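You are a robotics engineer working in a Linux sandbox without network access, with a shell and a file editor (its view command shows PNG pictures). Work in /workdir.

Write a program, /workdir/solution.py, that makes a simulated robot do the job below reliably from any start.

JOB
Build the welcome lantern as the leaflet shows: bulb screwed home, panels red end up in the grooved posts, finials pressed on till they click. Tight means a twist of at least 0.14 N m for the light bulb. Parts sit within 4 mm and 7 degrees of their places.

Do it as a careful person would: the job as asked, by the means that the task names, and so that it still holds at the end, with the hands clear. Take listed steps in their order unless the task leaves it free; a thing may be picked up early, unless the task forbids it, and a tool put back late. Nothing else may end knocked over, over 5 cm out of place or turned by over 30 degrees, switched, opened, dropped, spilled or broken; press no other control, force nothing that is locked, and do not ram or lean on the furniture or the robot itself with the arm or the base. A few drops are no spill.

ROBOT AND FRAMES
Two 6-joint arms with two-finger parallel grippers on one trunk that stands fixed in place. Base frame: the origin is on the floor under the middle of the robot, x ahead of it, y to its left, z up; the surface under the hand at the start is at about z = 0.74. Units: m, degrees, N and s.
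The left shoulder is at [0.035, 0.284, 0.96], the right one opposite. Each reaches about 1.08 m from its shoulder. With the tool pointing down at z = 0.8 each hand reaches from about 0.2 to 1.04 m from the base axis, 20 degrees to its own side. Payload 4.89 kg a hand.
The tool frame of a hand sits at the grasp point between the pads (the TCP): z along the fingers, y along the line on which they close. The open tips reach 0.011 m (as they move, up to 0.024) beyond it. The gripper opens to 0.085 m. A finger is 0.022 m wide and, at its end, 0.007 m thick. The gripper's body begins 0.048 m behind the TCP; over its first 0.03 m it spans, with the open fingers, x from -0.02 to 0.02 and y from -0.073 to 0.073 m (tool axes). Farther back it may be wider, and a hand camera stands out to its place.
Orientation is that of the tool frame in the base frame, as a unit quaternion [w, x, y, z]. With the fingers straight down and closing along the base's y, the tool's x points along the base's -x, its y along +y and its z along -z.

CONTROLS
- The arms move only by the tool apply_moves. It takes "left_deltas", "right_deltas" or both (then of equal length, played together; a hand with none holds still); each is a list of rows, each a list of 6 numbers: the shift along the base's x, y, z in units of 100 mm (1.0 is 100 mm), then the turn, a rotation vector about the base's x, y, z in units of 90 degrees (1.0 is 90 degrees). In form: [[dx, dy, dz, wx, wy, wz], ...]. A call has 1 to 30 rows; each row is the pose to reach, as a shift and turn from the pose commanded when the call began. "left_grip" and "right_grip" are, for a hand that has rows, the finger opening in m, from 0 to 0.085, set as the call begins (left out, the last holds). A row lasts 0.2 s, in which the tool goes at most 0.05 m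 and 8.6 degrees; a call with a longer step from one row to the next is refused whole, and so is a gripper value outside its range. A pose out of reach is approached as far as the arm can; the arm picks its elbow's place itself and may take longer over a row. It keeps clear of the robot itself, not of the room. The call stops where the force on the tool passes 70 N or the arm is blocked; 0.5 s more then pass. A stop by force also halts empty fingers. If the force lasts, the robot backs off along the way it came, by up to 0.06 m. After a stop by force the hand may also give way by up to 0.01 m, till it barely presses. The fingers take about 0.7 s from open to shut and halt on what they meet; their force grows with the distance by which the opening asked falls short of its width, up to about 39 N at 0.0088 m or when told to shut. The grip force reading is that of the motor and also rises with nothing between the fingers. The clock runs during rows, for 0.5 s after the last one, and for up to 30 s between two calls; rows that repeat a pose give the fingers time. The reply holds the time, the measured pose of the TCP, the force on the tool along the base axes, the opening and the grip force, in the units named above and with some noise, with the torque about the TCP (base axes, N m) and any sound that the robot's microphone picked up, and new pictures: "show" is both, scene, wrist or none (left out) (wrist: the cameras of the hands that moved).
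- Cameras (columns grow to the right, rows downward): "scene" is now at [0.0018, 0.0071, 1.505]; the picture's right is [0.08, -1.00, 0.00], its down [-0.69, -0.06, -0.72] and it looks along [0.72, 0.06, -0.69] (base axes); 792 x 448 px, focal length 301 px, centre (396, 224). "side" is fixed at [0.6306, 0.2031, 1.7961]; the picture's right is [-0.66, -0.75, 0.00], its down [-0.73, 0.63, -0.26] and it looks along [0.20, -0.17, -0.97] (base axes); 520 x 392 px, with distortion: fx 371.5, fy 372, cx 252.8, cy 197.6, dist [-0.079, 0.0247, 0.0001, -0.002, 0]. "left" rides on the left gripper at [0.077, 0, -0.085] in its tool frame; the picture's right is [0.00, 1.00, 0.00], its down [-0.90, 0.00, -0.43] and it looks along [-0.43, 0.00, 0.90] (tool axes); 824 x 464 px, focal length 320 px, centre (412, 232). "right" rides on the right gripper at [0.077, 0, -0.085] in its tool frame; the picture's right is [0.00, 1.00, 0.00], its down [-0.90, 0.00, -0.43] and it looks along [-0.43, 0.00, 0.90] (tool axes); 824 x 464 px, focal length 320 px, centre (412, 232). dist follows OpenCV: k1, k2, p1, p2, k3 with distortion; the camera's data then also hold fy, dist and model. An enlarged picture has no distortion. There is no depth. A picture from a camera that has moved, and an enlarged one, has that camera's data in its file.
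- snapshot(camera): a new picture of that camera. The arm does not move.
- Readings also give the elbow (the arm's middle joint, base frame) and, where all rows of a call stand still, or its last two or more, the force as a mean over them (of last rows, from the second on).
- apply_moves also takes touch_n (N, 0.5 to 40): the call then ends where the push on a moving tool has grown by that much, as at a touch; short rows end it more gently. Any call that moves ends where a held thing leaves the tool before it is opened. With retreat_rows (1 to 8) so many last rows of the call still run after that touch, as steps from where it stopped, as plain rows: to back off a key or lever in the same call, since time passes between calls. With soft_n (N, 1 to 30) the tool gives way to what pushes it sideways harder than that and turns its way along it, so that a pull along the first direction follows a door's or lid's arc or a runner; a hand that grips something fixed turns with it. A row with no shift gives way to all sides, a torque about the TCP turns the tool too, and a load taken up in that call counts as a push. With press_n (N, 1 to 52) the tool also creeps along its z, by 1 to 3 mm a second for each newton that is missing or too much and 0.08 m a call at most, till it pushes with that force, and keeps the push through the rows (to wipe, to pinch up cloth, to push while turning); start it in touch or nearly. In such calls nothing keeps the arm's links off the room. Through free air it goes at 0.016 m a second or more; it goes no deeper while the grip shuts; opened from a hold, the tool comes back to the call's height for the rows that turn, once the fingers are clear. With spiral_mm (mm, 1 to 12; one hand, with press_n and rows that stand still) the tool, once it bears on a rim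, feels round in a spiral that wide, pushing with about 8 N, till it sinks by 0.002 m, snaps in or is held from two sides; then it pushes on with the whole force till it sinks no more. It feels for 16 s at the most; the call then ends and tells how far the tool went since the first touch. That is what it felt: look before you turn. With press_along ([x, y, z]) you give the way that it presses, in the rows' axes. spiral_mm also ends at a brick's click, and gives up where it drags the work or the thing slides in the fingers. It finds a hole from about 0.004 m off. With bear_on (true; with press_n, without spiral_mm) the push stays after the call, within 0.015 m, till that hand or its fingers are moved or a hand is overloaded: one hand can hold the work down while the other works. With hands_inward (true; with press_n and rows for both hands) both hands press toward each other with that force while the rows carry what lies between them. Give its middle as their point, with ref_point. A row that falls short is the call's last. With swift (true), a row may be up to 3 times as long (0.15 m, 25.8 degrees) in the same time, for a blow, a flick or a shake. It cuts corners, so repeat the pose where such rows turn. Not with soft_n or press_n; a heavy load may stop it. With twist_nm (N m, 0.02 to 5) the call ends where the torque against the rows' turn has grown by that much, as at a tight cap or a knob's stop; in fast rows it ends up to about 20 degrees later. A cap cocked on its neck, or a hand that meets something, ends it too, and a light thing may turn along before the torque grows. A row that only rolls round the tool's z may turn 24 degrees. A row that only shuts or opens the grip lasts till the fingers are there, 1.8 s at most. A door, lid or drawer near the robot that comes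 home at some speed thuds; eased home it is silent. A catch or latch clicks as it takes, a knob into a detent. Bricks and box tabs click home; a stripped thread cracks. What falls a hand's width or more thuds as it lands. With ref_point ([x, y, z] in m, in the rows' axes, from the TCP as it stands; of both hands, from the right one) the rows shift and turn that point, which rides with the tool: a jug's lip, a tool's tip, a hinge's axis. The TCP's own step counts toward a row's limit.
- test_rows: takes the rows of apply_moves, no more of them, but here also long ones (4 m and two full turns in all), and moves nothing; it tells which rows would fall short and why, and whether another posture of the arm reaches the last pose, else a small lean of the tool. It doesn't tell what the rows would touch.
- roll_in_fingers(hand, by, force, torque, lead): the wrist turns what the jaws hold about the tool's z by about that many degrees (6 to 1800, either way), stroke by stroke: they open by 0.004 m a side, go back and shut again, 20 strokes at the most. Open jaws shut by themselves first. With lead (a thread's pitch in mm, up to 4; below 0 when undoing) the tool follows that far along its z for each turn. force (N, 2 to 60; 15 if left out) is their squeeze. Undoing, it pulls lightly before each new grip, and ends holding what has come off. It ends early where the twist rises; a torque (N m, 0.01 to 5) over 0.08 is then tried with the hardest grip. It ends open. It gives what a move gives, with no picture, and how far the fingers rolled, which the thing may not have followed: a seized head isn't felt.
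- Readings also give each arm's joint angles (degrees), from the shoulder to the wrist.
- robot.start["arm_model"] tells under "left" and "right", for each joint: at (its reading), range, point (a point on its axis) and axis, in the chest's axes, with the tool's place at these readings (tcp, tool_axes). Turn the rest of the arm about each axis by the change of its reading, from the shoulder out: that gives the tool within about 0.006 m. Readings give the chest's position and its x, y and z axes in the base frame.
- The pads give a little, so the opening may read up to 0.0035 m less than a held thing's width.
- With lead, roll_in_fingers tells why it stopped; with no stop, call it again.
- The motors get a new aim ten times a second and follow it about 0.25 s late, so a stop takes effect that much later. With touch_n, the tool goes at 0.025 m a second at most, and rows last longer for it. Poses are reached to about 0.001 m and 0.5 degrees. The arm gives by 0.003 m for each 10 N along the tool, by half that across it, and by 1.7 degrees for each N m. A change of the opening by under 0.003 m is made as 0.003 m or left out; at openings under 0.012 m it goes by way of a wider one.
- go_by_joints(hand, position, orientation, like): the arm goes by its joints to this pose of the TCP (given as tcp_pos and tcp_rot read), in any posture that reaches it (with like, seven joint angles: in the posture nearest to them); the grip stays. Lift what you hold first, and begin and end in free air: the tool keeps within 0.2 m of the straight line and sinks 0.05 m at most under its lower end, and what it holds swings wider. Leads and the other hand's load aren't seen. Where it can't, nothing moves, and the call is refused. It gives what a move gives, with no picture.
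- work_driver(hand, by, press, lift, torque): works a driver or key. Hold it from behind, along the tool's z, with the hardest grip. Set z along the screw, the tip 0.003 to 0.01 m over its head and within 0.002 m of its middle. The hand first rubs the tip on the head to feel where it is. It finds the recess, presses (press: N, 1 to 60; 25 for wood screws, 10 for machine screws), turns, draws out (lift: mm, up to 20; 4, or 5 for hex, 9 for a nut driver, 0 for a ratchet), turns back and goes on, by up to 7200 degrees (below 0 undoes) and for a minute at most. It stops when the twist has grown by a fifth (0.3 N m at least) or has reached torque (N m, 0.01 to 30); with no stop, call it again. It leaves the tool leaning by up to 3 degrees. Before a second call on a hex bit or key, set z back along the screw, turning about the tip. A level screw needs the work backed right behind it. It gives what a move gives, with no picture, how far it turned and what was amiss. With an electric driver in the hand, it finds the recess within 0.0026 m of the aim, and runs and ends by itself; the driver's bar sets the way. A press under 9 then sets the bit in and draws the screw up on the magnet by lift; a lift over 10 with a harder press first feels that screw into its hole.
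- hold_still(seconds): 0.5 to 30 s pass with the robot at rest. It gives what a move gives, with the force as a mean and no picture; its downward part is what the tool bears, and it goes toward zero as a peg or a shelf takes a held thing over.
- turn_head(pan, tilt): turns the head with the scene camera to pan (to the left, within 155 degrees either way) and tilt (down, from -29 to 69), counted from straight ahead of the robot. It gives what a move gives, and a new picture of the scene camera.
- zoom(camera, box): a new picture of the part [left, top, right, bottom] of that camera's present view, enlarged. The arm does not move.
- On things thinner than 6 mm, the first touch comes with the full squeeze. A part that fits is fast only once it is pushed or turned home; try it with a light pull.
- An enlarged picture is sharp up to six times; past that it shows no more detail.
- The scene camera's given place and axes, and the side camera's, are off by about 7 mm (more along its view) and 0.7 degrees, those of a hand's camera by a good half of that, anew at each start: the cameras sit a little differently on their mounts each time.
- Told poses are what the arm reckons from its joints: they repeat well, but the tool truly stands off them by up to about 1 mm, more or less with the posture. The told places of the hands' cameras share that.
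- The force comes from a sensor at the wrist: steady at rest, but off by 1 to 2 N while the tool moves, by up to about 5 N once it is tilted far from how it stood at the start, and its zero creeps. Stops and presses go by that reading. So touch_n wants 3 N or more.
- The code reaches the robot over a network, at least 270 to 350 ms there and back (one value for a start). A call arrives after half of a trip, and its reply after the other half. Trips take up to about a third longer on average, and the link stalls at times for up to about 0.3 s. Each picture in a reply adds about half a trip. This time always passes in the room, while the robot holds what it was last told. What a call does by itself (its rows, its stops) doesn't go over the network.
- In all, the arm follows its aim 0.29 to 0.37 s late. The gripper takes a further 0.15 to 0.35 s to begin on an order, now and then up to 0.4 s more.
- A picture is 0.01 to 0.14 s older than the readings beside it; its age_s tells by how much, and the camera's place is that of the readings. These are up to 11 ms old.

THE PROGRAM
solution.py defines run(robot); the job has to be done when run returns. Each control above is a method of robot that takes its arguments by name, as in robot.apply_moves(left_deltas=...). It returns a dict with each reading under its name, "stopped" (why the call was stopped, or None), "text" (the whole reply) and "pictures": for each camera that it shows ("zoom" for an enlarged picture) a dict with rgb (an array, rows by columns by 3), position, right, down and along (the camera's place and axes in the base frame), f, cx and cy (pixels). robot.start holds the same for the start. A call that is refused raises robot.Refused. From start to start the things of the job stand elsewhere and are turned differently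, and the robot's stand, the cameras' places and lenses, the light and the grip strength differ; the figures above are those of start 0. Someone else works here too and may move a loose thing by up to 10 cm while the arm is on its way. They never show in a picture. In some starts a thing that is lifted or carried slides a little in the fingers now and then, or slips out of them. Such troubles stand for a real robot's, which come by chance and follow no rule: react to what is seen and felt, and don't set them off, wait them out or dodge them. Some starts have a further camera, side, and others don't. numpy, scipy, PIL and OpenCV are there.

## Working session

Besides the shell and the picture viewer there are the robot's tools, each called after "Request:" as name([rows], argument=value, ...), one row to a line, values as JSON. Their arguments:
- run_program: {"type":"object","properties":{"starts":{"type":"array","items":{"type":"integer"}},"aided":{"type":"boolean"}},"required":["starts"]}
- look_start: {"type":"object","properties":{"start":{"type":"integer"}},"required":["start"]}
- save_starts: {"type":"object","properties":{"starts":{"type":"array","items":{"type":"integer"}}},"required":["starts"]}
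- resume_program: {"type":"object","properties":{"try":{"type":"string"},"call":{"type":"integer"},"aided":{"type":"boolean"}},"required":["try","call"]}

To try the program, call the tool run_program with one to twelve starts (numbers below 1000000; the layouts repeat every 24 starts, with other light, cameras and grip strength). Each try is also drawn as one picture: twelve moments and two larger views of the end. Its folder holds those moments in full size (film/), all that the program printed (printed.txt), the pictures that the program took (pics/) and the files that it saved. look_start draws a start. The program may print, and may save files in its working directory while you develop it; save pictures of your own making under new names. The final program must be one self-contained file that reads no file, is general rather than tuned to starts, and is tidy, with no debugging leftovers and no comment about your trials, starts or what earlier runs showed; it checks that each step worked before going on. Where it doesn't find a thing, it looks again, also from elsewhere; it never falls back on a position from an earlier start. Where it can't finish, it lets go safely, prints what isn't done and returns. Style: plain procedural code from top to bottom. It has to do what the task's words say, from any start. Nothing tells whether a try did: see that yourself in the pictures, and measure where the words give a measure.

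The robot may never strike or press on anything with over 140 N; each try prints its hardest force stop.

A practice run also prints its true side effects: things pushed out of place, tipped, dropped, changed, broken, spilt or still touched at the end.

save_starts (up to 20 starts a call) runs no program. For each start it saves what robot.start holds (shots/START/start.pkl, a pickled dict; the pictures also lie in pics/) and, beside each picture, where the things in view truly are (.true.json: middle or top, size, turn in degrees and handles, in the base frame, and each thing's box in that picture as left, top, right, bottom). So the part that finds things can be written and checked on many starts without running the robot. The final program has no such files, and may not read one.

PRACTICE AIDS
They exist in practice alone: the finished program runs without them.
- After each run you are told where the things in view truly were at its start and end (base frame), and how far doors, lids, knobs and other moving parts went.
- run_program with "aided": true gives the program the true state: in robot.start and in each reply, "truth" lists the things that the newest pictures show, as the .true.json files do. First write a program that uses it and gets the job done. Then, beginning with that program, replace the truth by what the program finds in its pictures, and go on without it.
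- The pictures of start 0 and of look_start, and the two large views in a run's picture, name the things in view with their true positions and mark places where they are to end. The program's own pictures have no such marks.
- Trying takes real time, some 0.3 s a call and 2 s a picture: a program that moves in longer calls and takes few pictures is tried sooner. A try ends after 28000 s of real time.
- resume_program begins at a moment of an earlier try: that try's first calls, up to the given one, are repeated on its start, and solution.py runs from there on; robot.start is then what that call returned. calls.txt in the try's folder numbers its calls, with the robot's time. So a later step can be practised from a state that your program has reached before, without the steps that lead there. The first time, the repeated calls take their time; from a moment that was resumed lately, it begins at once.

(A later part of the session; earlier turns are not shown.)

Request:
run_program(starts=[204,205,206,207,208,209,210,211,212,213,214,215])

```text
start 204: the program ran to its end; ended at 2173 s after 730 calls; force stops 0; side effects: wl panel1 on the floor; picture: runs/056_start204/film.png
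truly, at the start (base frame, m): lantern base middle [0.789, -0.055, 0.768], turned -79.0 degrees; brass ring middle [0.983, -0.052, 0.747], turned -8.0 degrees; grooved post middle [0.891, 0.315, 0.828], turned -97.0 degrees; silk panel middle [0.872, -0.22, 0.809], turned 13.0 degrees; grooved post middle [0.885, 0.265, 0.828], turned -7.0 degrees; silk panel middle [0.883, -0.268, 0.809], turned 13.0 degrees; grooved post middle [0.879, 0.215, 0.828], turned -97.0 degrees; silk panel middle [0.894, -0.317, 0.809], turned 13.0 degrees; grooved post middle [0.873, 0.166, 0.828], turned 83.0 degrees; silk panel middle [0.904, -0.36, 0.809], turned 13.0 degrees; top frame middle [0.69, 0.288, 0.758], turned -107.0 degrees; light bulb middle [0.982, 0.207, 0.756], turned -107.0 degrees; brass finial middle [0.784, 0.065, 0.749], turned -80.0 degrees; brass finial middle [0.689, -0.235, 0.749], turned 166.0 degrees; brass finial middle [0.736, -0.269, 0.749], turned -105.0 degrees; brass finial middle [0.644, -0.226, 0.749], turned 76.0 degrees
truly, at the end (base frame, m): lantern base middle [0.71, 0.001, 0.768], turned -80.0 degrees; brass ring middle [0.71, 0.001, 0.777], turned -21.0 degrees; grooved post middle [0.665, -0.063, 0.836], turned 9.0 degrees; silk panel middle [0.62, -0.48, 0.002], turned 177.0 degrees; grooved post middle [0.774, -0.044, 0.836], turned 100.0 degrees; silk panel middle [0.72, -0.054, 0.834], turned 10.0 degrees; grooved post middle [0.755, 0.065, 0.836], turned -170.0 degrees; silk panel middle [0.701, 0.055, 0.834], turned 10.0 degrees; grooved post middle [0.647, 0.045, 0.836], turned -79.0 degrees; silk panel middle [0.655, -0.009, 0.834], turned 99.0 degrees; top frame middle [0.69, 0.288, 0.758], turned -107.0 degrees; light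 bulb middle [0.71, 0.001, 0.815], turned 131.0 degrees; brass finial middle [0.719, 0.422, 0.749], turned 66.0 degrees; brass finial middle [0.689, -0.235, 0.749], turned 166.0 degrees; brass finial middle [0.736, -0.269, 0.749], turned -105.0 degrees; brass finial middle [0.644, -0.226, 0.749], turned 76.0 degrees
panel 1: the panel slipped out of the fingers
panel 1: the panel is not where it was seen
panel 1: the panel is not where it was seen
panel 1: the panel is not where it was seen
panel 1: the panel is not where it was seen
panel 1: the panel is not where it was seen
panel 1: the fingers did not close on the panel
panel 1: the fingers did not close on the panel
panel 1: the fingers did not close on the panel
panel 1: the fingers did not close on the panel
panel 1: the fingers did not close on the panel
panel 1: the fingers did not close on the panel
Not done: frame, panel 1, finial 1, finial 2, finial 3, finial 4

start 205: the program ran to its end; ended at 1661 s after 654 calls; force stops 0; side effects: none; picture: runs/056_start205/film.png
truly, at the start (base frame, m): lantern base middle [0.881, 0.085, 0.768], turned -10.0 degrees; brass ring middle [0.689, -0.043, 0.747], turned -151.0 degrees; grooved post middle [0.952, 0.499, 0.828], turned -98.0 degrees; silk panel middle [0.911, -0.126, 0.809], turned 8.0 degrees; grooved post middle [0.945, 0.449, 0.828], turned -8.0 degrees; silk panel middle [0.918, -0.175, 0.809], turned 8.0 degrees; grooved post middle [0.938, 0.4, 0.828], turned -98.0 degrees; silk panel middle [0.926, -0.225, 0.809], turned 8.0 degrees; grooved post middle [0.931, 0.35, 0.828], turned 82.0 degrees; silk panel middle [0.932, -0.269, 0.809], turned 8.0 degrees; top frame middle [0.703, 0.332, 0.758], turned -78.0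 degrees; light bulb middle [0.976, 0.26, 0.756], turned 60.0 degrees; brass finial middle [0.672, 0.142, 0.749], turned -116.0 degrees; brass finial middle [1.005, -0.014, 0.749], turned -122.0 degrees; brass finial middle [0.751, -0.215, 0.749], turned -10.0 degrees; brass finial middle [0.862, -0.37, 0.749], turned -99.0 degrees
truly, at the end (base frame, m): lantern base middle [0.71, 0.0, 0.768], turned -11.0 degrees; brass ring middle [0.712, -0.001, 0.777], turned -115.0 degrees; grooved post middle [0.667, 0.064, 0.836], turned -101.0 degrees; silk panel middle [0.7, -0.054, 0.834], turned -11.0 degrees; grooved post middle [0.753, -0.064, 0.836], turned 79.0 degrees; silk panel middle [0.656, 0.011, 0.834], turned 79.0 degrees; grooved post middle [0.774, 0.043, 0.836], turned 169.0 degrees; silk panel middle [0.764, -0.01, 0.834], turned 79.0 degrees; grooved post middle [0.646, -0.043, 0.836], turned -12.0 degrees; silk panel middle [0.721, 0.053, 0.834], turned -11.0 degrees; top frame middle [0.71, 0.0, 0.904], turned -101.0 degrees; light bulb middle [0.71, 0.0, 0.815], turned -70.0 degrees; brass finial middle [0.774, 0.043, 0.921], turned 162.0 degrees; brass finial middle [0.646, -0.043, 0.921], turned -175.0 degrees; brass finial middle [0.667, 0.064, 0.921], turned -154.0 degrees; brass finial middle [0.753, -0.064, 0.921], turned -161.0 degrees
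The lantern is built.

start 206: the program ran to its end; ended at 1557 s after 625 calls; force stops 0; side effects: none; picture: runs/056_start206/film.png
truly, at the start (base frame, m): lantern base middle [0.857, 0.028, 0.768], turned 90.0 degrees; brass ring middle [0.67, -0.131, 0.747], turned 97.0 degrees; grooved post middle [0.971, 0.378, 0.828], turned -100.0 degrees; silk panel middle [0.889, -0.198, 0.809], turned 25.0 degrees; grooved post middle [0.963, 0.329, 0.828], turned -10.0 degrees; silk panel middle [0.91, -0.243, 0.809], turned 25.0 degrees; grooved post middle [0.954, 0.28, 0.828], turned -100.0 degrees; silk panel middle [0.931, -0.289, 0.809], turned 25.0 degrees; grooved post middle [0.946, 0.231, 0.828], turned 80.0 degrees; silk panel middle [0.949, -0.329, 0.809], turned 25.0 degrees; top frame middle [0.729, 0.309, 0.758], turned -90.0 degrees; light bulb middle [0.652, 0.11, 0.756], turned -165.0 degrees; brass finial middle [0.832, -0.088, 0.749], turned -107.0 degrees; brass finial middle [0.788, -0.165, 0.749], turned 47.0 degrees; brass finial middle [0.736, -0.175, 0.752], turned -109.0 degrees; brass finial middle [0.624, -0.317, 0.749], turned -103.0 degrees
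truly, at the end (base frame, m): lantern base middle [0.709, 0.0, 0.768], turned 96.0 degrees; brass ring middle [0.709, -0.001, 0.777], turned 72.0 degrees; grooved post middle [0.661, -0.061, 0.836], turned 6.0 degrees; silk panel middle [0.715, -0.056, 0.834], turned 6.0 degrees; grooved post middle [0.77, -0.049, 0.836], turned 96.0 degrees; silk panel middle [0.704, 0.054, 0.834], turned 6.0 degrees; grooved post middle [0.758, 0.06, 0.836], turned -175.0 degrees; silk panel middle [0.655, -0.006, 0.834], turned 96.0 degrees; grooved post middle [0.649, 0.048, 0.836], turned -84.0 degrees; silk panel middle [0.764, 0.005, 0.834], turned 96.0 degrees; top frame middle [0.709, 0.0, 0.904], turned -84.0 degrees; light bulb middle [0.709, 0.0, 0.815], turned -159.0 degrees; brass finial middle [0.661, -0.061, 0.921], turned 9.0 degrees; brass finial middle [0.77, -0.049, 0.921], turned -160.0 degrees; brass finial middle [0.649, 0.048, 0.921], turned -97.0 degrees; brass finial middle [0.758, 0.06, 0.921], turned -160.0 degrees
The lantern is built.

start 207: the program ran to its end; ended at 1962 s after 761 calls; force stops 0; side effects: none; picture: runs/056_start207/film.png
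truly, at the start (base frame, m): lantern base middle [0.805, 0.129, 0.768], turned -172.0 degrees; brass ring middle [0.652, 0.229, 0.747], turned 24.0 degrees; grooved post middle [0.866, 0.536, 0.828], turned -72.0 degrees; silk panel middle [0.814, -0.137, 0.809], turned 0.0 degrees; grooved post middle [0.881, 0.489, 0.828], turned 18.0 degrees; silk panel middle [0.814, -0.187, 0.809], turned 0.0 degrees; grooved post middle [0.897, 0.441, 0.828], turned -72.0 degrees; silk panel middle [0.814, -0.237, 0.809], turned 0.0 degrees; grooved post middle [0.912, 0.393, 0.828], turned 108.0 degrees; silk panel middle [0.814, -0.282, 0.809], turned 0.0 degrees; top frame middle [0.714, 0.393, 0.758], turned -82.0 degrees; light bulb middle [0.979, 0.24, 0.756], turned -81.0 degrees; brass finial middle [0.686, 0.159, 0.749], turned 69.0 degrees; brass finial middle [0.961, -0.033, 0.749], turned -116.0 degrees; brass finial middle [0.839, -0.052, 0.749], turned -91.0 degrees; brass finial middle [1.015, -0.138, 0.749], turned -79.0 degrees
truly, at the end (base frame, m): lantern base middle [0.699, 0.0, 0.768], turned 178.0 degrees; brass ring middle [0.699, -0.001, 0.777], turned 28.0 degrees; grooved post middle [0.643, -0.054, 0.836], turned -3.0 degrees; silk panel middle [0.698, -0.055, 0.834], turned -2.0 degrees; grooved post middle [0.756, 0.053, 0.836], turned 179.0 degrees; silk panel middle [0.7, 0.054, 0.834], turned -2.0 degrees; grooved post middle [0.646, 0.056, 0.836], turned -92.0 degrees; silk panel middle [0.754, -0.002, 0.834], turned 88.0 degrees; grooved post middle [0.753, -0.057, 0.836], turned 89.0 degrees; silk panel middle [0.645, 0.001, 0.834], turned 88.0 degrees; top frame middle [0.7, 0.0, 0.904], turned -91.0 degrees; light bulb middle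 [0.699, 0.0, 0.815], turned -130.0 degrees; brass finial middle [0.756, 0.053, 0.921], turned 28.0 degrees; brass finial middle [0.643, -0.054, 0.921], turned -155.0 degrees; brass finial middle [0.646, 0.056, 0.921], turned 133.0 degrees; brass finial middle [0.753, -0.057, 0.921], turned -99.0 degrees
post 2: no free way for the right hand
post 2: no free way for the right hand
finial 4: the finial slipped out of the fingers
The lantern is built.

start 208: the program ran to its end; ended at 1673 s after 667 calls; force stops 0; side effects: none; picture: runs/056_start208/film.png
truly, at the start (base frame, m): lantern base middle [0.782, 0.05, 0.768], turned -115.0 degrees; brass ring middle [0.697, -0.107, 0.747], turned 103.0 degrees; grooved post middle [0.936, 0.435, 0.828], turned -84.0 degrees; silk panel middle [0.926, -0.154, 0.809], turned -25.0 degrees; grooved post middle [0.941, 0.385, 0.828], turned 6.0 degrees; silk panel middle [0.905, -0.2, 0.809], turned -25.0 degrees; grooved post middle [0.947, 0.335, 0.828], turned -84.0 degrees; silk panel middle [0.885, -0.245, 0.809], turned -25.0 degrees; grooved post middle [0.952, 0.286, 0.828], turned 96.0 degrees; silk panel middle [0.866, -0.286, 0.809], turned -25.0 degrees; top frame middle [0.799, 0.282, 0.758], turned -94.0 degrees; light bulb middle [0.947, 0.031, 0.756], turned 113.0 degrees; brass finial middle [0.599, 0.102, 0.749], turned -146.0 degrees; brass finial middle [0.631, -0.014, 0.749], turned -2.0 degrees; brass finial middle [0.621, -0.247, 0.752], turned -107.0 degrees; brass finial middle [0.685, -0.219, 0.749], turned 9.0 degrees
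truly, at the end (base frame, m): lantern base middle [0.71, -0.001, 0.768], turned -117.0 degrees; brass ring middle [0.71, -0.001, 0.777], turned 134.0 degrees; grooved post middle [0.636, -0.024, 0.836], turned -29.0 degrees; silk panel middle [0.662, 0.025, 0.834], turned 63.0 degrees; grooved post middle [0.734, -0.075, 0.836], turned 63.0 degrees; silk panel middle [0.76, -0.027, 0.834], turned 62.0 degrees; grooved post middle [0.784, 0.023, 0.836], turned 154.0 degrees; silk panel middle [0.735, 0.047, 0.834], turned -28.0 degrees; grooved post middle [0.687, 0.073, 0.836], turned -117.0 degrees; silk panel middle [0.685, -0.049, 0.834], turned -28.0 degrees; top frame middle [0.711, 0.0, 0.904], turned -117.0 degrees; light bulb middle [0.71, -0.001, 0.815], turned 16.0 degrees; brass finial middle [0.687, 0.073, 0.921], turned 137.0 degrees; brass finial middle [0.784, 0.023, 0.921], turned -176.0 degrees; brass finial middle [0.734, -0.075, 0.921], turned -88.0 degrees; brass finial middle [0.636, -0.024, 0.921], turned -17.0 degrees
The lantern is built.

start 209: the program ran to its end; ended at 1755 s after 664 calls; force stops 0; side effects: none; picture: runs/056_start209/film.png
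truly, at the start (base frame, m): lantern base middle [0.822, 0.045, 0.768], turned 86.0 degrees; brass ring middle [0.654, -0.076, 0.747], turned -93.0 degrees; grooved post middle [0.874, 0.377, 0.828], turned -85.0 degrees; silk panel middle [0.926, -0.155, 0.809], turned -4.0 degrees; grooved post middle [0.878, 0.327, 0.828], turned 5.0 degrees; silk panel middle [0.923, -0.205, 0.809], turned -4.0 degrees; grooved post middle [0.882, 0.277, 0.828], turned -85.0 degrees; silk panel middle [0.919, -0.255, 0.809], turned -4.0 degrees; grooved post middle [0.886, 0.227, 0.828], turned 95.0 degrees; silk panel middle [0.917, -0.3, 0.809], turned -4.0 degrees; top frame middle [0.689, 0.281, 0.758], turned -111.0 degrees; light bulb middle [0.985, 0.118, 0.756], turned -86.0 degrees; brass finial middle [0.699, -0.012, 0.749], turned -43.0 degrees; brass finial middle [0.932, -0.064, 0.749], turned 33.0 degrees; brass finial middle [0.782, -0.214, 0.749], turned 13.0 degrees; brass finial middle [0.813, -0.315, 0.749], turned -154.0 degrees
truly, at the end (base frame, m): lantern base middle [0.71, 0.0, 0.768], turned 95.0 degrees; brass ring middle [0.71, 0.0, 0.777], turned -85.0 degrees; grooved post middle [0.661, -0.06, 0.836], turned 5.0 degrees; silk panel middle [0.716, -0.055, 0.834], turned 6.0 degrees; grooved post middle [0.65, 0.049, 0.836], turned -84.0 degrees; silk panel middle [0.704, 0.054, 0.834], turned 5.0 degrees; grooved post middle [0.77, -0.049, 0.836], turned 96.0 degrees; silk panel middle [0.765, 0.005, 0.834], turned 96.0 degrees; grooved post middle [0.759, 0.06, 0.836], turned -175.0 degrees; silk panel middle [0.655, -0.005, 0.834], turned 96.0 degrees; top frame middle [0.711, 0.0, 0.904], turned -84.0 degrees; light bulb middle [0.71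, 0.0, 0.815], turned 158.0 degrees; brass finial middle [0.759, 0.06, 0.921], turned 180.0 degrees; brass finial middle [0.661, -0.06, 0.921], turned -130.0 degrees; brass finial middle [0.65, 0.049, 0.921], turned -40.0 degrees; brass finial middle [0.77, -0.049, 0.921], turned -149.0 degrees
post 2: the post slid down to the fingertips
post 2: the post is not where it was seen
The lantern is built.

start 210: the program ran to its end; ended at 1700 s after 652 calls; force stops 0; side effects: none; picture: runs/056_start210/film.png
truly, at the start (base frame, m): lantern base middle [0.791, 0.049, 0.768], turned -86.0 degrees; brass ring middle [0.642, 0.199, 0.747], turned -83.0 degrees; grooved post middle [0.951, 0.478, 0.828], turned -115.0 degrees; silk panel middle [0.884, -0.094, 0.809], turned 3.0 degrees; grooved post middle [0.931, 0.432, 0.828], turned -25.0 degrees; silk panel middle [0.886, -0.144, 0.809], turned 3.0 degrees; grooved post middle [0.91, 0.387, 0.828], turned -115.0 degrees; silk panel middle [0.889, -0.193, 0.809], turned 3.0 degrees; grooved post middle [0.889, 0.341, 0.828], turned 65.0 degrees; silk panel middle [0.891, -0.238, 0.809], turned 3.0 degrees; top frame middle [0.722, 0.345, 0.758], turned -87.0 degrees; light bulb middle [0.94, 0.125, 0.756], turned -117.0 degrees; brass finial middle [0.734, -0.12, 0.749], turned -65.0 degrees; brass finial middle [0.647, -0.011, 0.749], turned -68.0 degrees; brass finial middle [0.682, -0.194, 0.752], turned -104.0 degrees; brass finial middle [0.647, -0.303, 0.749], turned -80.0 degrees
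truly, at the end (base frame, m): lantern base middle [0.709, 0.0, 0.768], turned -83.0 degrees; brass ring middle [0.709, 0.0, 0.777], turned -97.0 degrees; grooved post middle [0.77, -0.048, 0.836], turned 97.0 degrees; silk panel middle [0.703, 0.054, 0.834], turned 7.0 degrees; grooved post middle [0.757, 0.061, 0.836], turned -174.0 degrees; silk panel middle [0.716, -0.054, 0.834], turned 7.0 degrees; grooved post middle [0.648, 0.048, 0.836], turned -83.0 degrees; silk panel middle [0.764, 0.006, 0.834], turned 97.0 degrees; grooved post middle [0.661, -0.061, 0.836], turned 6.0 degrees; silk panel middle [0.654, -0.006, 0.834], turned 96.0 degrees; top frame middle [0.709, 0.001, 0.904], turned -83.0 degrees; light bulb middle [0.709, 0.0, 0.815], turned -143.0 degrees; brass finial middle [0.757, 0.061, 0.921], turned -179.0 degrees; brass finial middle [0.648, 0.048, 0.921], turned 172.0 degrees; brass finial middle [0.661, -0.061, 0.921], turned -102.0 degrees; brass finial middle [0.77, -0.048, 0.921], turned -163.0 degrees
base: the finial is not where it was seen
The lantern is built.

start 211: the program ran to its end; ended at 1585 s after 620 calls; force stops 0; side effects: none; picture: runs/056_start211/film.png
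truly, at the start (base frame, m): lantern base middle [0.875, 0.047, 0.768], turned -95.0 degrees; brass ring middle [0.729, 0.108, 0.747], turned 138.0 degrees; grooved post middle [0.91, 0.5, 0.828], turned -98.0 degrees; silk panel middle [0.798, -0.095, 0.809], turned 9.0 degrees; grooved post middle [0.903, 0.451, 0.828], turned -8.0 degrees; silk panel middle [0.806, -0.145, 0.809], turned 9.0 degrees; grooved post middle [0.896, 0.401, 0.828], turned -98.0 degrees; silk panel middle [0.814, -0.194, 0.809], turned 9.0 degrees; grooved post middle [0.89, 0.352, 0.828], turned 82.0 degrees; silk panel middle [0.82, -0.238, 0.809], turned 9.0 degrees; top frame middle [0.725, 0.417, 0.758], turned -64.0 degrees; light bulb middle [0.915, 0.219, 0.756], turned 119.0 degrees; brass finial middle [0.699, -0.127, 0.749], turned 15.0 degrees; brass finial middle [0.717, -0.008, 0.749], turned -24.0 degrees; brass finial middle [0.619, -0.134, 0.752], turned -65.0 degrees; brass finial middle [0.744, -0.316, 0.749], turned 131.0 degrees
truly, at the end (base frame, m): lantern base middle [0.7, 0.04, 0.768], turned -84.0 degrees; brass ring middle [0.701, 0.04, 0.777], turned 167.0 degrees; grooved post middle [0.749, 0.1, 0.836], turned -173.0 degrees; silk panel middle [0.706, -0.015, 0.834], turned 6.0 degrees; grooved post middle [0.64, 0.089, 0.836], turned -84.0 degrees; silk panel middle [0.695, 0.094, 0.834], turned 6.0 degrees; grooved post middle [0.761, -0.009, 0.836], turned 97.0 degrees; silk panel middle [0.755, 0.045, 0.834], turned 96.0 degrees; grooved post middle [0.652, -0.021, 0.836], turned 7.0 degrees; silk panel middle [0.646, 0.034, 0.834], turned 96.0 degrees; top frame middle [0.7, 0.04, 0.904], turned -84.0 degrees; light bulb middle [0.7, 0.04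, 0.815], turned -179.0 degrees; brass finial middle [0.652, -0.021, 0.921], turned -25.0 degrees; brass finial middle [0.749, 0.1, 0.921], turned -169.0 degrees; brass finial middle [0.64, 0.089, 0.921], turned -52.0 degrees; brass finial middle [0.761, -0.009, 0.921], turned -161.0 degrees
The lantern is built.

start 212: the program ran to its end; ended at 1829 s after 709 calls; force stops 0; side effects: none; picture: runs/056_start212/film.png
truly, at the start (base frame, m): lantern base middle [0.838, 0.049, 0.768], turned 174.0 degrees; brass ring middle [0.684, -0.268, 0.747], turned -63.0 degrees; grooved post middle [0.956, 0.449, 0.828], turned -116.0 degrees; silk panel middle [0.912, -0.128, 0.809], turned 6.0 degrees; grooved post middle [0.934, 0.404, 0.828], turned -26.0 degrees; silk panel middle [0.918, -0.177, 0.809], turned 6.0 degrees; grooved post middle [0.912, 0.359, 0.828], turned -116.0 degrees; silk panel middle [0.923, -0.227, 0.809], turned 6.0 degrees; grooved post middle [0.89, 0.314, 0.828], turned 64.0 degrees; silk panel middle [0.928, -0.271, 0.809], turned 6.0 degrees; top frame middle [0.678, 0.317, 0.758], turned -86.0 degrees; light bulb middle [0.701, 0.179, 0.756], turned 83.0 degrees; brass finial middle [0.653, 0.086, 0.749], turned 127.0 degrees; brass finial middle [0.712, -0.081, 0.749], turned 40.0 degrees; brass finial middle [0.67, -0.2, 0.749], turned -28.0 degrees; brass finial middle [0.688, -0.369, 0.749], turned 114.0 degrees
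truly, at the end (base frame, m): lantern base middle [0.71, 0.0, 0.768], turned 173.0 degrees; brass ring middle [0.711, 0.0, 0.777], turned -23.0 degrees; grooved post middle [0.758, -0.062, 0.836], turned 83.0 degrees; silk panel middle [0.703, -0.055, 0.834], turned -7.0 degrees; grooved post middle [0.771, 0.047, 0.836], turned 173.0 degrees; silk panel middle [0.717, 0.054, 0.834], turned -7.0 degrees; grooved post middle [0.663, 0.061, 0.836], turned -97.0 degrees; silk panel middle [0.765, -0.008, 0.834], turned 83.0 degrees; grooved post middle [0.649, -0.048, 0.836], turned -7.0 degrees; silk panel middle [0.655, 0.007, 0.834], turned 82.0 degrees; top frame middle [0.71, -0.001, 0.904], turned -97.0 degrees; light bulb middle [0.71, 0.0, 0.815], turned 175.0 degrees; brass finial middle [0.663, 0.061, 0.921], turned 54.0 degrees; brass finial middle [0.758, -0.062, 0.921], turned 52.0 degrees; brass finial middle [0.649, -0.048, 0.921], turned -138.0 degrees; brass finial middle [0.771, 0.047, 0.921], turned 45.0 degrees
post 1: the post slipped out of the fingers
frame: the frame slipped out of the fingers
finial 3: the finial slipped out of the fingers
The lantern is built.

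start 213: the program ran to its end; ended at 1795 s after 704 calls; force stops 0; side effects: none; picture: runs/056_start213/film.png
truly, at the start (base frame, m): lantern base middle [0.858, 0.078, 0.768], turned 174.0 degrees; brass ring middle [0.716, 0.032, 0.747], turned -93.0 degrees; grooved post middle [0.959, 0.408, 0.828], turned -103.0 degrees; silk panel middle [0.915, -0.144, 0.809], turned 10.0 degrees; grooved post middle [0.947, 0.359, 0.828], turned -13.0 degrees; silk panel middle [0.923, -0.193, 0.809], turned 10.0 degrees; grooved post middle [0.936, 0.311, 0.828], turned -103.0 degrees; silk panel middle [0.932, -0.243, 0.809], turned 10.0 degrees; grooved post middle [0.925, 0.262, 0.828], turned 77.0 degrees; silk panel middle [0.939, -0.286, 0.809], turned 10.0 degrees; top frame middle [0.706, 0.301, 0.758], turned -96.0 degrees; light bulb middle [0.73, 0.161, 0.756], turned 69.0 degrees; brass finial middle [0.815, -0.089, 0.749], turned 33.0 degrees; brass finial middle [0.652, 0.0, 0.749], turned 7.0 degrees; brass finial middle [0.703, -0.161, 0.749], turned 83.0 degrees; brass finial middle [0.767, -0.336, 0.749], turned -3.0 degrees
truly, at the end (base frame, m): lantern base middle [0.71, -0.001, 0.768], turned 173.0 degrees; brass ring middle [0.711, 0.0, 0.777], turned -98.0 degrees; grooved post middle [0.649, -0.049, 0.836], turned -5.0 degrees; silk panel middle [0.704, -0.055, 0.834], turned -6.0 degrees; grooved post middle [0.771, 0.048, 0.836], turned 172.0 degrees; silk panel middle [0.716, 0.055, 0.834], turned -7.0 degrees; grooved post middle [0.662, 0.061, 0.836], turned -97.0 degrees; silk panel middle [0.656, 0.006, 0.834], turned 84.0 degrees; grooved post middle [0.758, -0.061, 0.836], turned 84.0 degrees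; silk panel middle [0.764, -0.006, 0.834], turned 83.0 degrees; top frame middle [0.711, 0.0, 0.904], turned -96.0 degrees; light bulb middle [0.71, -0.001, 0.815], turned 156.0 degrees; brass finial middle [0.649, -0.049, 0.921], turned -156.0 degrees; brass finial middle [0.662, 0.06, 0.921], turned -34.0 degrees; brass finial middle [0.771, 0.048, 0.921], turned -157.0 degrees; brass finial middle [0.758, -0.061, 0.921], turned -50.0 degrees
ring: the ring slipped out of the fingers
finial 3: the finial slipped out of the fingers
The lantern is built.

start 214: the program ran to its end; ended at 1601 s after 622 calls; force stops 0; side effects: none; picture: runs/056_start214/film.png
truly, at the start (base frame, m): lantern base middle [0.776, 0.069, 0.768], turned 106.0 degrees; brass ring middle [0.727, -0.107, 0.747], turned 4.0 degrees; grooved post middle [0.937, 0.417, 0.828], turned -91.0 degrees; silk panel middle [0.865, -0.193, 0.809], turned 24.0 degrees; grooved post middle [0.936, 0.367, 0.828], turned -1.0 degrees; silk panel middle [0.886, -0.239, 0.809], turned 24.0 degrees; grooved post middle [0.935, 0.317, 0.828], turned -91.0 degrees; silk panel middle [0.906, -0.285, 0.809], turned 24.0 degrees; grooved post middle [0.934, 0.267, 0.828], turned 89.0 degrees; silk panel middle [0.924, -0.325, 0.809], turned 24.0 degrees; top frame middle [0.736, 0.331, 0.758], turned -77.0 degrees; light bulb middle [0.947, 0.102, 0.756], turned -35.0 degrees; brass finial middle [0.648, -0.154, 0.749], turned 61.0 degrees; brass finial middle [0.81, -0.054, 0.749], turned -6.0 degrees; brass finial middle [0.681, -0.261, 0.752], turned -107.0 degrees; brass finial middle [0.623, -0.383, 0.749], turned -179.0 degrees
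truly, at the end (base frame, m): lantern base middle [0.71, 0.001, 0.768], turned 96.0 degrees; brass ring middle [0.71, 0.0, 0.777], turned 19.0 degrees; grooved post middle [0.661, -0.06, 0.836], turned 6.0 degrees; silk panel middle [0.716, -0.054, 0.834], turned 6.0 degrees; grooved post middle [0.65, 0.05, 0.836], turned -84.0 degrees; silk panel middle [0.705, 0.054, 0.834], turned 6.0 degrees; grooved post middle [0.76, 0.06, 0.836], turned -175.0 degrees; silk panel middle [0.656, -0.005, 0.834], turned 96.0 degrees; grooved post middle [0.771, -0.048, 0.836], turned 95.0 degrees; silk panel middle [0.765, 0.006, 0.834], turned 96.0 degrees; top frame middle [0.71, 0.001, 0.904], turned -85.0 degrees; light bulb middle [0.71, 0.001, 0.815], turned -173.0 degrees; brass finial middle [0.661, -0.06, 0.921], turned -129.0 degrees; brass finial middle [0.65, 0.05, 0.921], turned 163.0 degrees; brass finial middle [0.771, -0.048, 0.921], turned -82.0 degrees; brass finial middle [0.76, 0.06, 0.921], turned -150.0 degrees
The lantern is built.

start 215: the program ran to its end; ended at 1745 s after 660 calls; force stops 0; side effects: none; picture: runs/056_start215/film.png
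truly, at the start (base frame, m): lantern base middle [0.762, -0.002, 0.768], turned -49.0 degrees; brass ring middle [0.666, -0.202, 0.747], turned -12.0 degrees; grooved post middle [0.97, 0.371, 0.828], turned -104.0 degrees; silk panel middle [0.916, -0.273, 0.809], turned 4.0 degrees; grooved post middle [0.958, 0.323, 0.828], turned -14.0 degrees; silk panel middle [0.92, -0.323, 0.809], turned 4.0 degrees; grooved post middle [0.947, 0.274, 0.828], turned -104.0 degrees; silk panel middle [0.923, -0.373, 0.809], turned 4.0 degrees; grooved post middle [0.935, 0.225, 0.828], turned 76.0 degrees; silk panel middle [0.926, -0.417, 0.809], turned 4.0 degrees; top frame middle [0.677, 0.246, 0.758], turned -98.0 degrees; light bulb middle [0.987, 0.144, 0.756], turned 134.0 degrees; brass finial middle [0.872, -0.189, 0.749], turned 164.0 degrees; brass finial middle [0.738, -0.152, 0.749], turned -74.0 degrees; brass finial middle [0.638, -0.271, 0.752], turned -61.0 degrees; brass finial middle [0.708, -0.463, 0.749], turned 2.0 degrees
truly, at the end (base frame, m): lantern base middle [0.71, 0.0, 0.768], turned -53.0 degrees; brass ring middle [0.71, 0.0, 0.777], turned -19.0 degrees; grooved post middle [0.699, -0.077, 0.836], turned 37.0 degrees; silk panel middle [0.677, 0.044, 0.834], turned 37.0 degrees; grooved post middle [0.787, -0.01, 0.836], turned 128.0 degrees; silk panel middle [0.665, -0.033, 0.834], turned -53.0 degrees; grooved post middle [0.721, 0.077, 0.836], turned -143.0 degrees; silk panel middle [0.743, -0.043, 0.834], turned 37.0 degrees; grooved post middle [0.633, 0.011, 0.836], turned -54.0 degrees; silk panel middle [0.754, 0.033, 0.834], turned -53.0 degrees; top frame middle [0.711, 0.0, 0.904], turned -143.0 degrees; light bulb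 middle [0.71, 0.0, 0.815], turned 171.0 degrees; brass finial middle [0.721, 0.077, 0.921], turned -131.0 degrees; brass finial middle [0.633, 0.011, 0.921], turned 155.0 degrees; brass finial middle [0.699, -0.077, 0.921], turned -41.0 degrees; brass finial middle [0.787, -0.01, 0.921], turned -154.0 degrees
base: the base is not where it was seen
The lantern is built.
```

View /workdir/runs/056_start204/film.png

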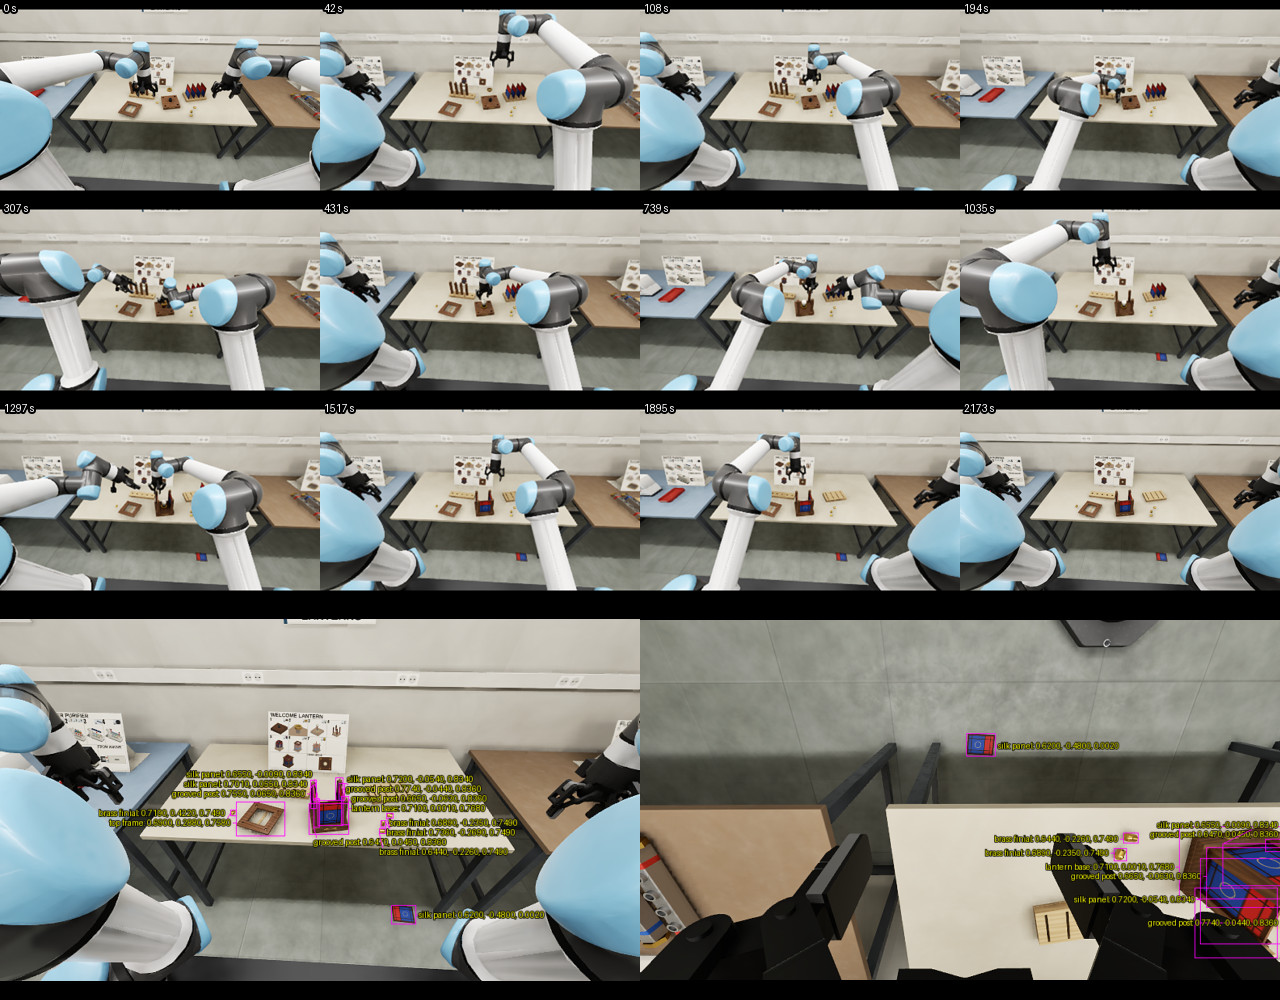

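```bash
cd /workdir; cp solution.py /tmp/solution_056.py; rm -rf /tmp/dev_bak10; cp -r dev /tmp/dev_bak10; ls runs/056_start204; ls runs/056_start204/pics | wc -l; wc -l runs/056_start204/calls.txt; grep -n -i "left the\|slip\|thud\|lost" runs/056_start204/calls.txt | head; sed -n 1,5p runs/056_start204/calls.txt | cut -c1-300; cat dev/lost.py
```

```text
calls.txt
film
film.png
pics
printed.txt
solution.py
470
730 runs/056_start204/calls.txt
1 3.1 s apply_moves
2 7.0 s apply_moves
3 7.2 s snapshot
4 13.2 s apply_moves
5 13.5 s snapshot
# the searches of earlier runs as test cases
exec(open('/workdir/dev/off.py').read())
import re, time
def cases(run, first_only=True):
    lines=open(f'/workdir/runs/{run}/log.txt').read().split('\n')
    files=sorted(glob.glob(f'/workdir/runs/{run}/v*survey.pkl'),key=lambda f:int(os.path.basename(f)[1:].split('_')[0]))
    g=0; seen=set()
    for k,l in enumerate(lines):
        if l.startswith('===== survey'): g+=1; fresh=False
        if l.startswith(('DROPPED','SLIP')): fresh=True
        if l.startswith('===== search'):
            g+=1
            if lines[k-1].startswith('STATE') and len(files)>=6*g:
                n=lines[k-1].split()[1]
                if fresh or not first_only: yield g-1, f'/workdir/runs/{run}/state_{n}.pkl', files[6*g-6:6*g]
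            fresh=False
def setup(state, files):
    s=pickle.load(open(state,'rb'))
    for k in ('things','mounted','held','mount_error'): globals()[k].clear(); globals()[k].update(s[k])
    doubted.clear(); now.update(s['now'])
    if 'base' in things: place_base(things['base'])
    vs=[loadview(f) for f in files]; tr=[]
    for t in sum((v['truth'] for v in vs), []):
        if not any(q['name']==t['name'] and np.linalg.norm(np.subtract(q['centre'],t['centre']))<.005 for q in tr): tr.append(t)
    return vs, tr
def unmatched(kind, tr):
    known=[middle(n,T) for n,T in things.items() if kind_of(n)==kind]
    return [t for t in tr if t['name'].endswith(kind) and all(np.linalg.norm(m-t['centre'])>.008 for m in known)]
```

```bash
cd /workdir && ls runs/056_start204/film; awk '$2>800 && $2<1060' runs/056_start204/calls.txt | tr '\n' ';' | cut -c1-3500; echo; ls runs/056_start204/pics | sed -n 1,12p
```

```text
00_0s.png
01_42s.png
02_108s.png
03_194s.png
04_307s.png
05_431s.png
06_739s.png
07_1035s.png
08_1297s.png
09_1517s.png
10_1895s.png
11_2173s.png
279 803.7 s apply_moves;280 805.9 s apply_moves;281 808.3 s apply_moves;282 808.6 s zoom;283 809.1 s zoom;284 815.0 s apply_moves;285 821.7 s apply_moves;286 822.0 s zoom;287 826.4 s apply_moves;288 826.7 s zoom;289 831.3 s apply_moves;290 831.6 s zoom;291 833.9 s apply_moves;292 836.0 s apply_moves;293 837.4 s apply_moves;294 838.8 s apply_moves;295 840.2 s apply_moves;296 842.4 s apply_moves;297 844.8 s apply_moves;298 847.2 s apply_moves;299 850.2 s apply_moves;300 852.0 s hold_still;301 855.4 s apply_moves;302 860.6 s apply_moves;303 864.3 s apply_moves;304 864.6 s snapshot;305 870.6 s apply_moves;306 870.9 s snapshot;307 876.9 s apply_moves;308 877.2 s snapshot;309 882.4 s apply_moves;310 886.0 s apply_moves;311 886.3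 s snapshot;312 892.3 s apply_moves;313 892.6 s snapshot;314 898.6 s apply_moves;315 898.9 s snapshot;316 904.1 s apply_moves;317 930.6 s apply_moves;318 930.9 s zoom;319 935.1 s apply_moves;320 935.4 s zoom;321 942.9 s apply_moves;322 946.3 s apply_moves;323 946.6 s snapshot;324 952.6 s apply_moves;325 952.9 s snapshot;326 958.9 s apply_moves;327 959.2 s snapshot;328 964.2 s apply_moves;329 967.7 s apply_moves;330 968.0 s snapshot;331 974.0 s apply_moves;332 974.3 s snapshot;333 980.2 s apply_moves;334 980.5 s snapshot;335 985.5 s apply_moves;336 1006.1 s apply_moves;337 1006.4 s zoom;338 1012.8 s apply_moves;339 1013.1 s zoom;340 1018.7 s apply_moves;341 1022.1 s apply_moves;342 1022.4 s snapshot;343 1028.4 s apply_moves;344 1028.7 s snapshot;345 1034.7 s apply_moves;346 1035.0 s snapshot;347 1040.0 s apply_moves;348 1043.8 s apply_moves;349 1044.1 s snapshot;350 1050.1 s apply_moves;351 1050.4 s snapshot;352 1056.4 s apply_moves;353 1056.7 s snapshot;

000_left.json
000_left.png
000_right.json
000_right.png
000_scene.json
000_scene.png
000_side.json
000_side.png
004_left.json
004_left.png
007_left.json
007_left.png
```

```bash
cd /workdir; grep -n "^def " dev/p5_handling.py dev/p6_fallen.py dev/p7_job.py | cut -c1-150
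```

```text
dev/p5_handling.py:40:def gap_for(name):
dev/p5_handling.py:44:def grips_for(name, T, askew=False):
dev/p5_handling.py:75:def strain(hand, T, steepest=62):
dev/p5_handling.py:85:def crowding(hand, T, width, ignore):
dev/p5_handling.py:92:def awkwardness(hand, T, width, ignore, steepest=62):
dev/p5_handling.py:99:def choose(name, goals, hover, askew=False, hands=tuple(SIDE)):
dev/p5_handling.py:138:def pick_up(hand, name, grip):
dev/p5_handling.py:163:def nearer_hand(name):
dev/p5_handling.py:167:def take(name, goals, hover, askew=False):
dev/p5_handling.py:195:def let_go(hand):
dev/p5_handling.py:202:def lower(hand, goal):
dev/p5_handling.py:211:def free_spots(name, near, room):
dev/p5_handling.py:218:def set_down(hand, goals, leeway=1.0):
dev/p5_handling.py:236:def open_places(name, rest, avoid):
dev/p5_handling.py:249:def caught_in_frame(name):
dev/p5_handling.py:257:def lay_aside(name, avoid):
dev/p5_handling.py:270:def put_back(hand):
dev/p5_handling.py:282:def free_places(kind):
dev/p5_handling.py:287:def bring_over(hand, places):
dev/p5_handling.py:302:def insert(hand, places):
dev/p5_handling.py:339:def seat_of(name):
dev/p5_handling.py:349:def check_standing(hand, name):
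dev/p5_handling.py:363:def note_if_seated(name):
dev/p5_handling.py:372:def mount(name):
dev/p6_fallen.py:5:def on_fingertips(yaw, tilt, width):
dev/p6_fallen.py:10:def strokes(name):
dev/p6_fallen.py:43:def shove(name):
dev/p6_fallen.py:79:def flat_pose(angle, depth, along):
dev/p6_fallen.py:83:def flat_state(T):
dev/p6_fallen.py:89:def lies_flat(T):
dev/p6_fallen.py:93:def drag_costs(name):
dev/p6_fallen.py:112:def way_to_edge(name):
dev/p6_fallen.py:137:def choose_press(name, motions):
dev/p6_fallen.py:161:def drag_stroke(name, way):
dev/p6_fallen.py:179:def drag_to_edge(name):
dev/p6_fallen.py:203:def rescue_panel(name):
dev/p7_job.py:9:def tool_over(point, name, width, beyond, tilts=(0,)):
dev/p7_job.py:23:def find_base_again(hand):
dev/p7_job.py:36:def bring_base_near():
dev/p7_job.py:58:def farthest(point):
dev/p7_job.py:62:def bulb_height(hand):
dev/p7_job.py:77:def tighten_bulb():
dev/p7_job.py:99:def press_finial(name):
dev/p7_job.py:119:def get_to_know_the_table():
dev/p7_job.py:132:def look_again():
dev/p7_job.py:152:def next_step(last):
dev/p7_job.py:176:def feel_along(hand, goal):
dev/p7_job.py:182:def come_clear():
dev/p7_job.py:204:def run(robot):
```

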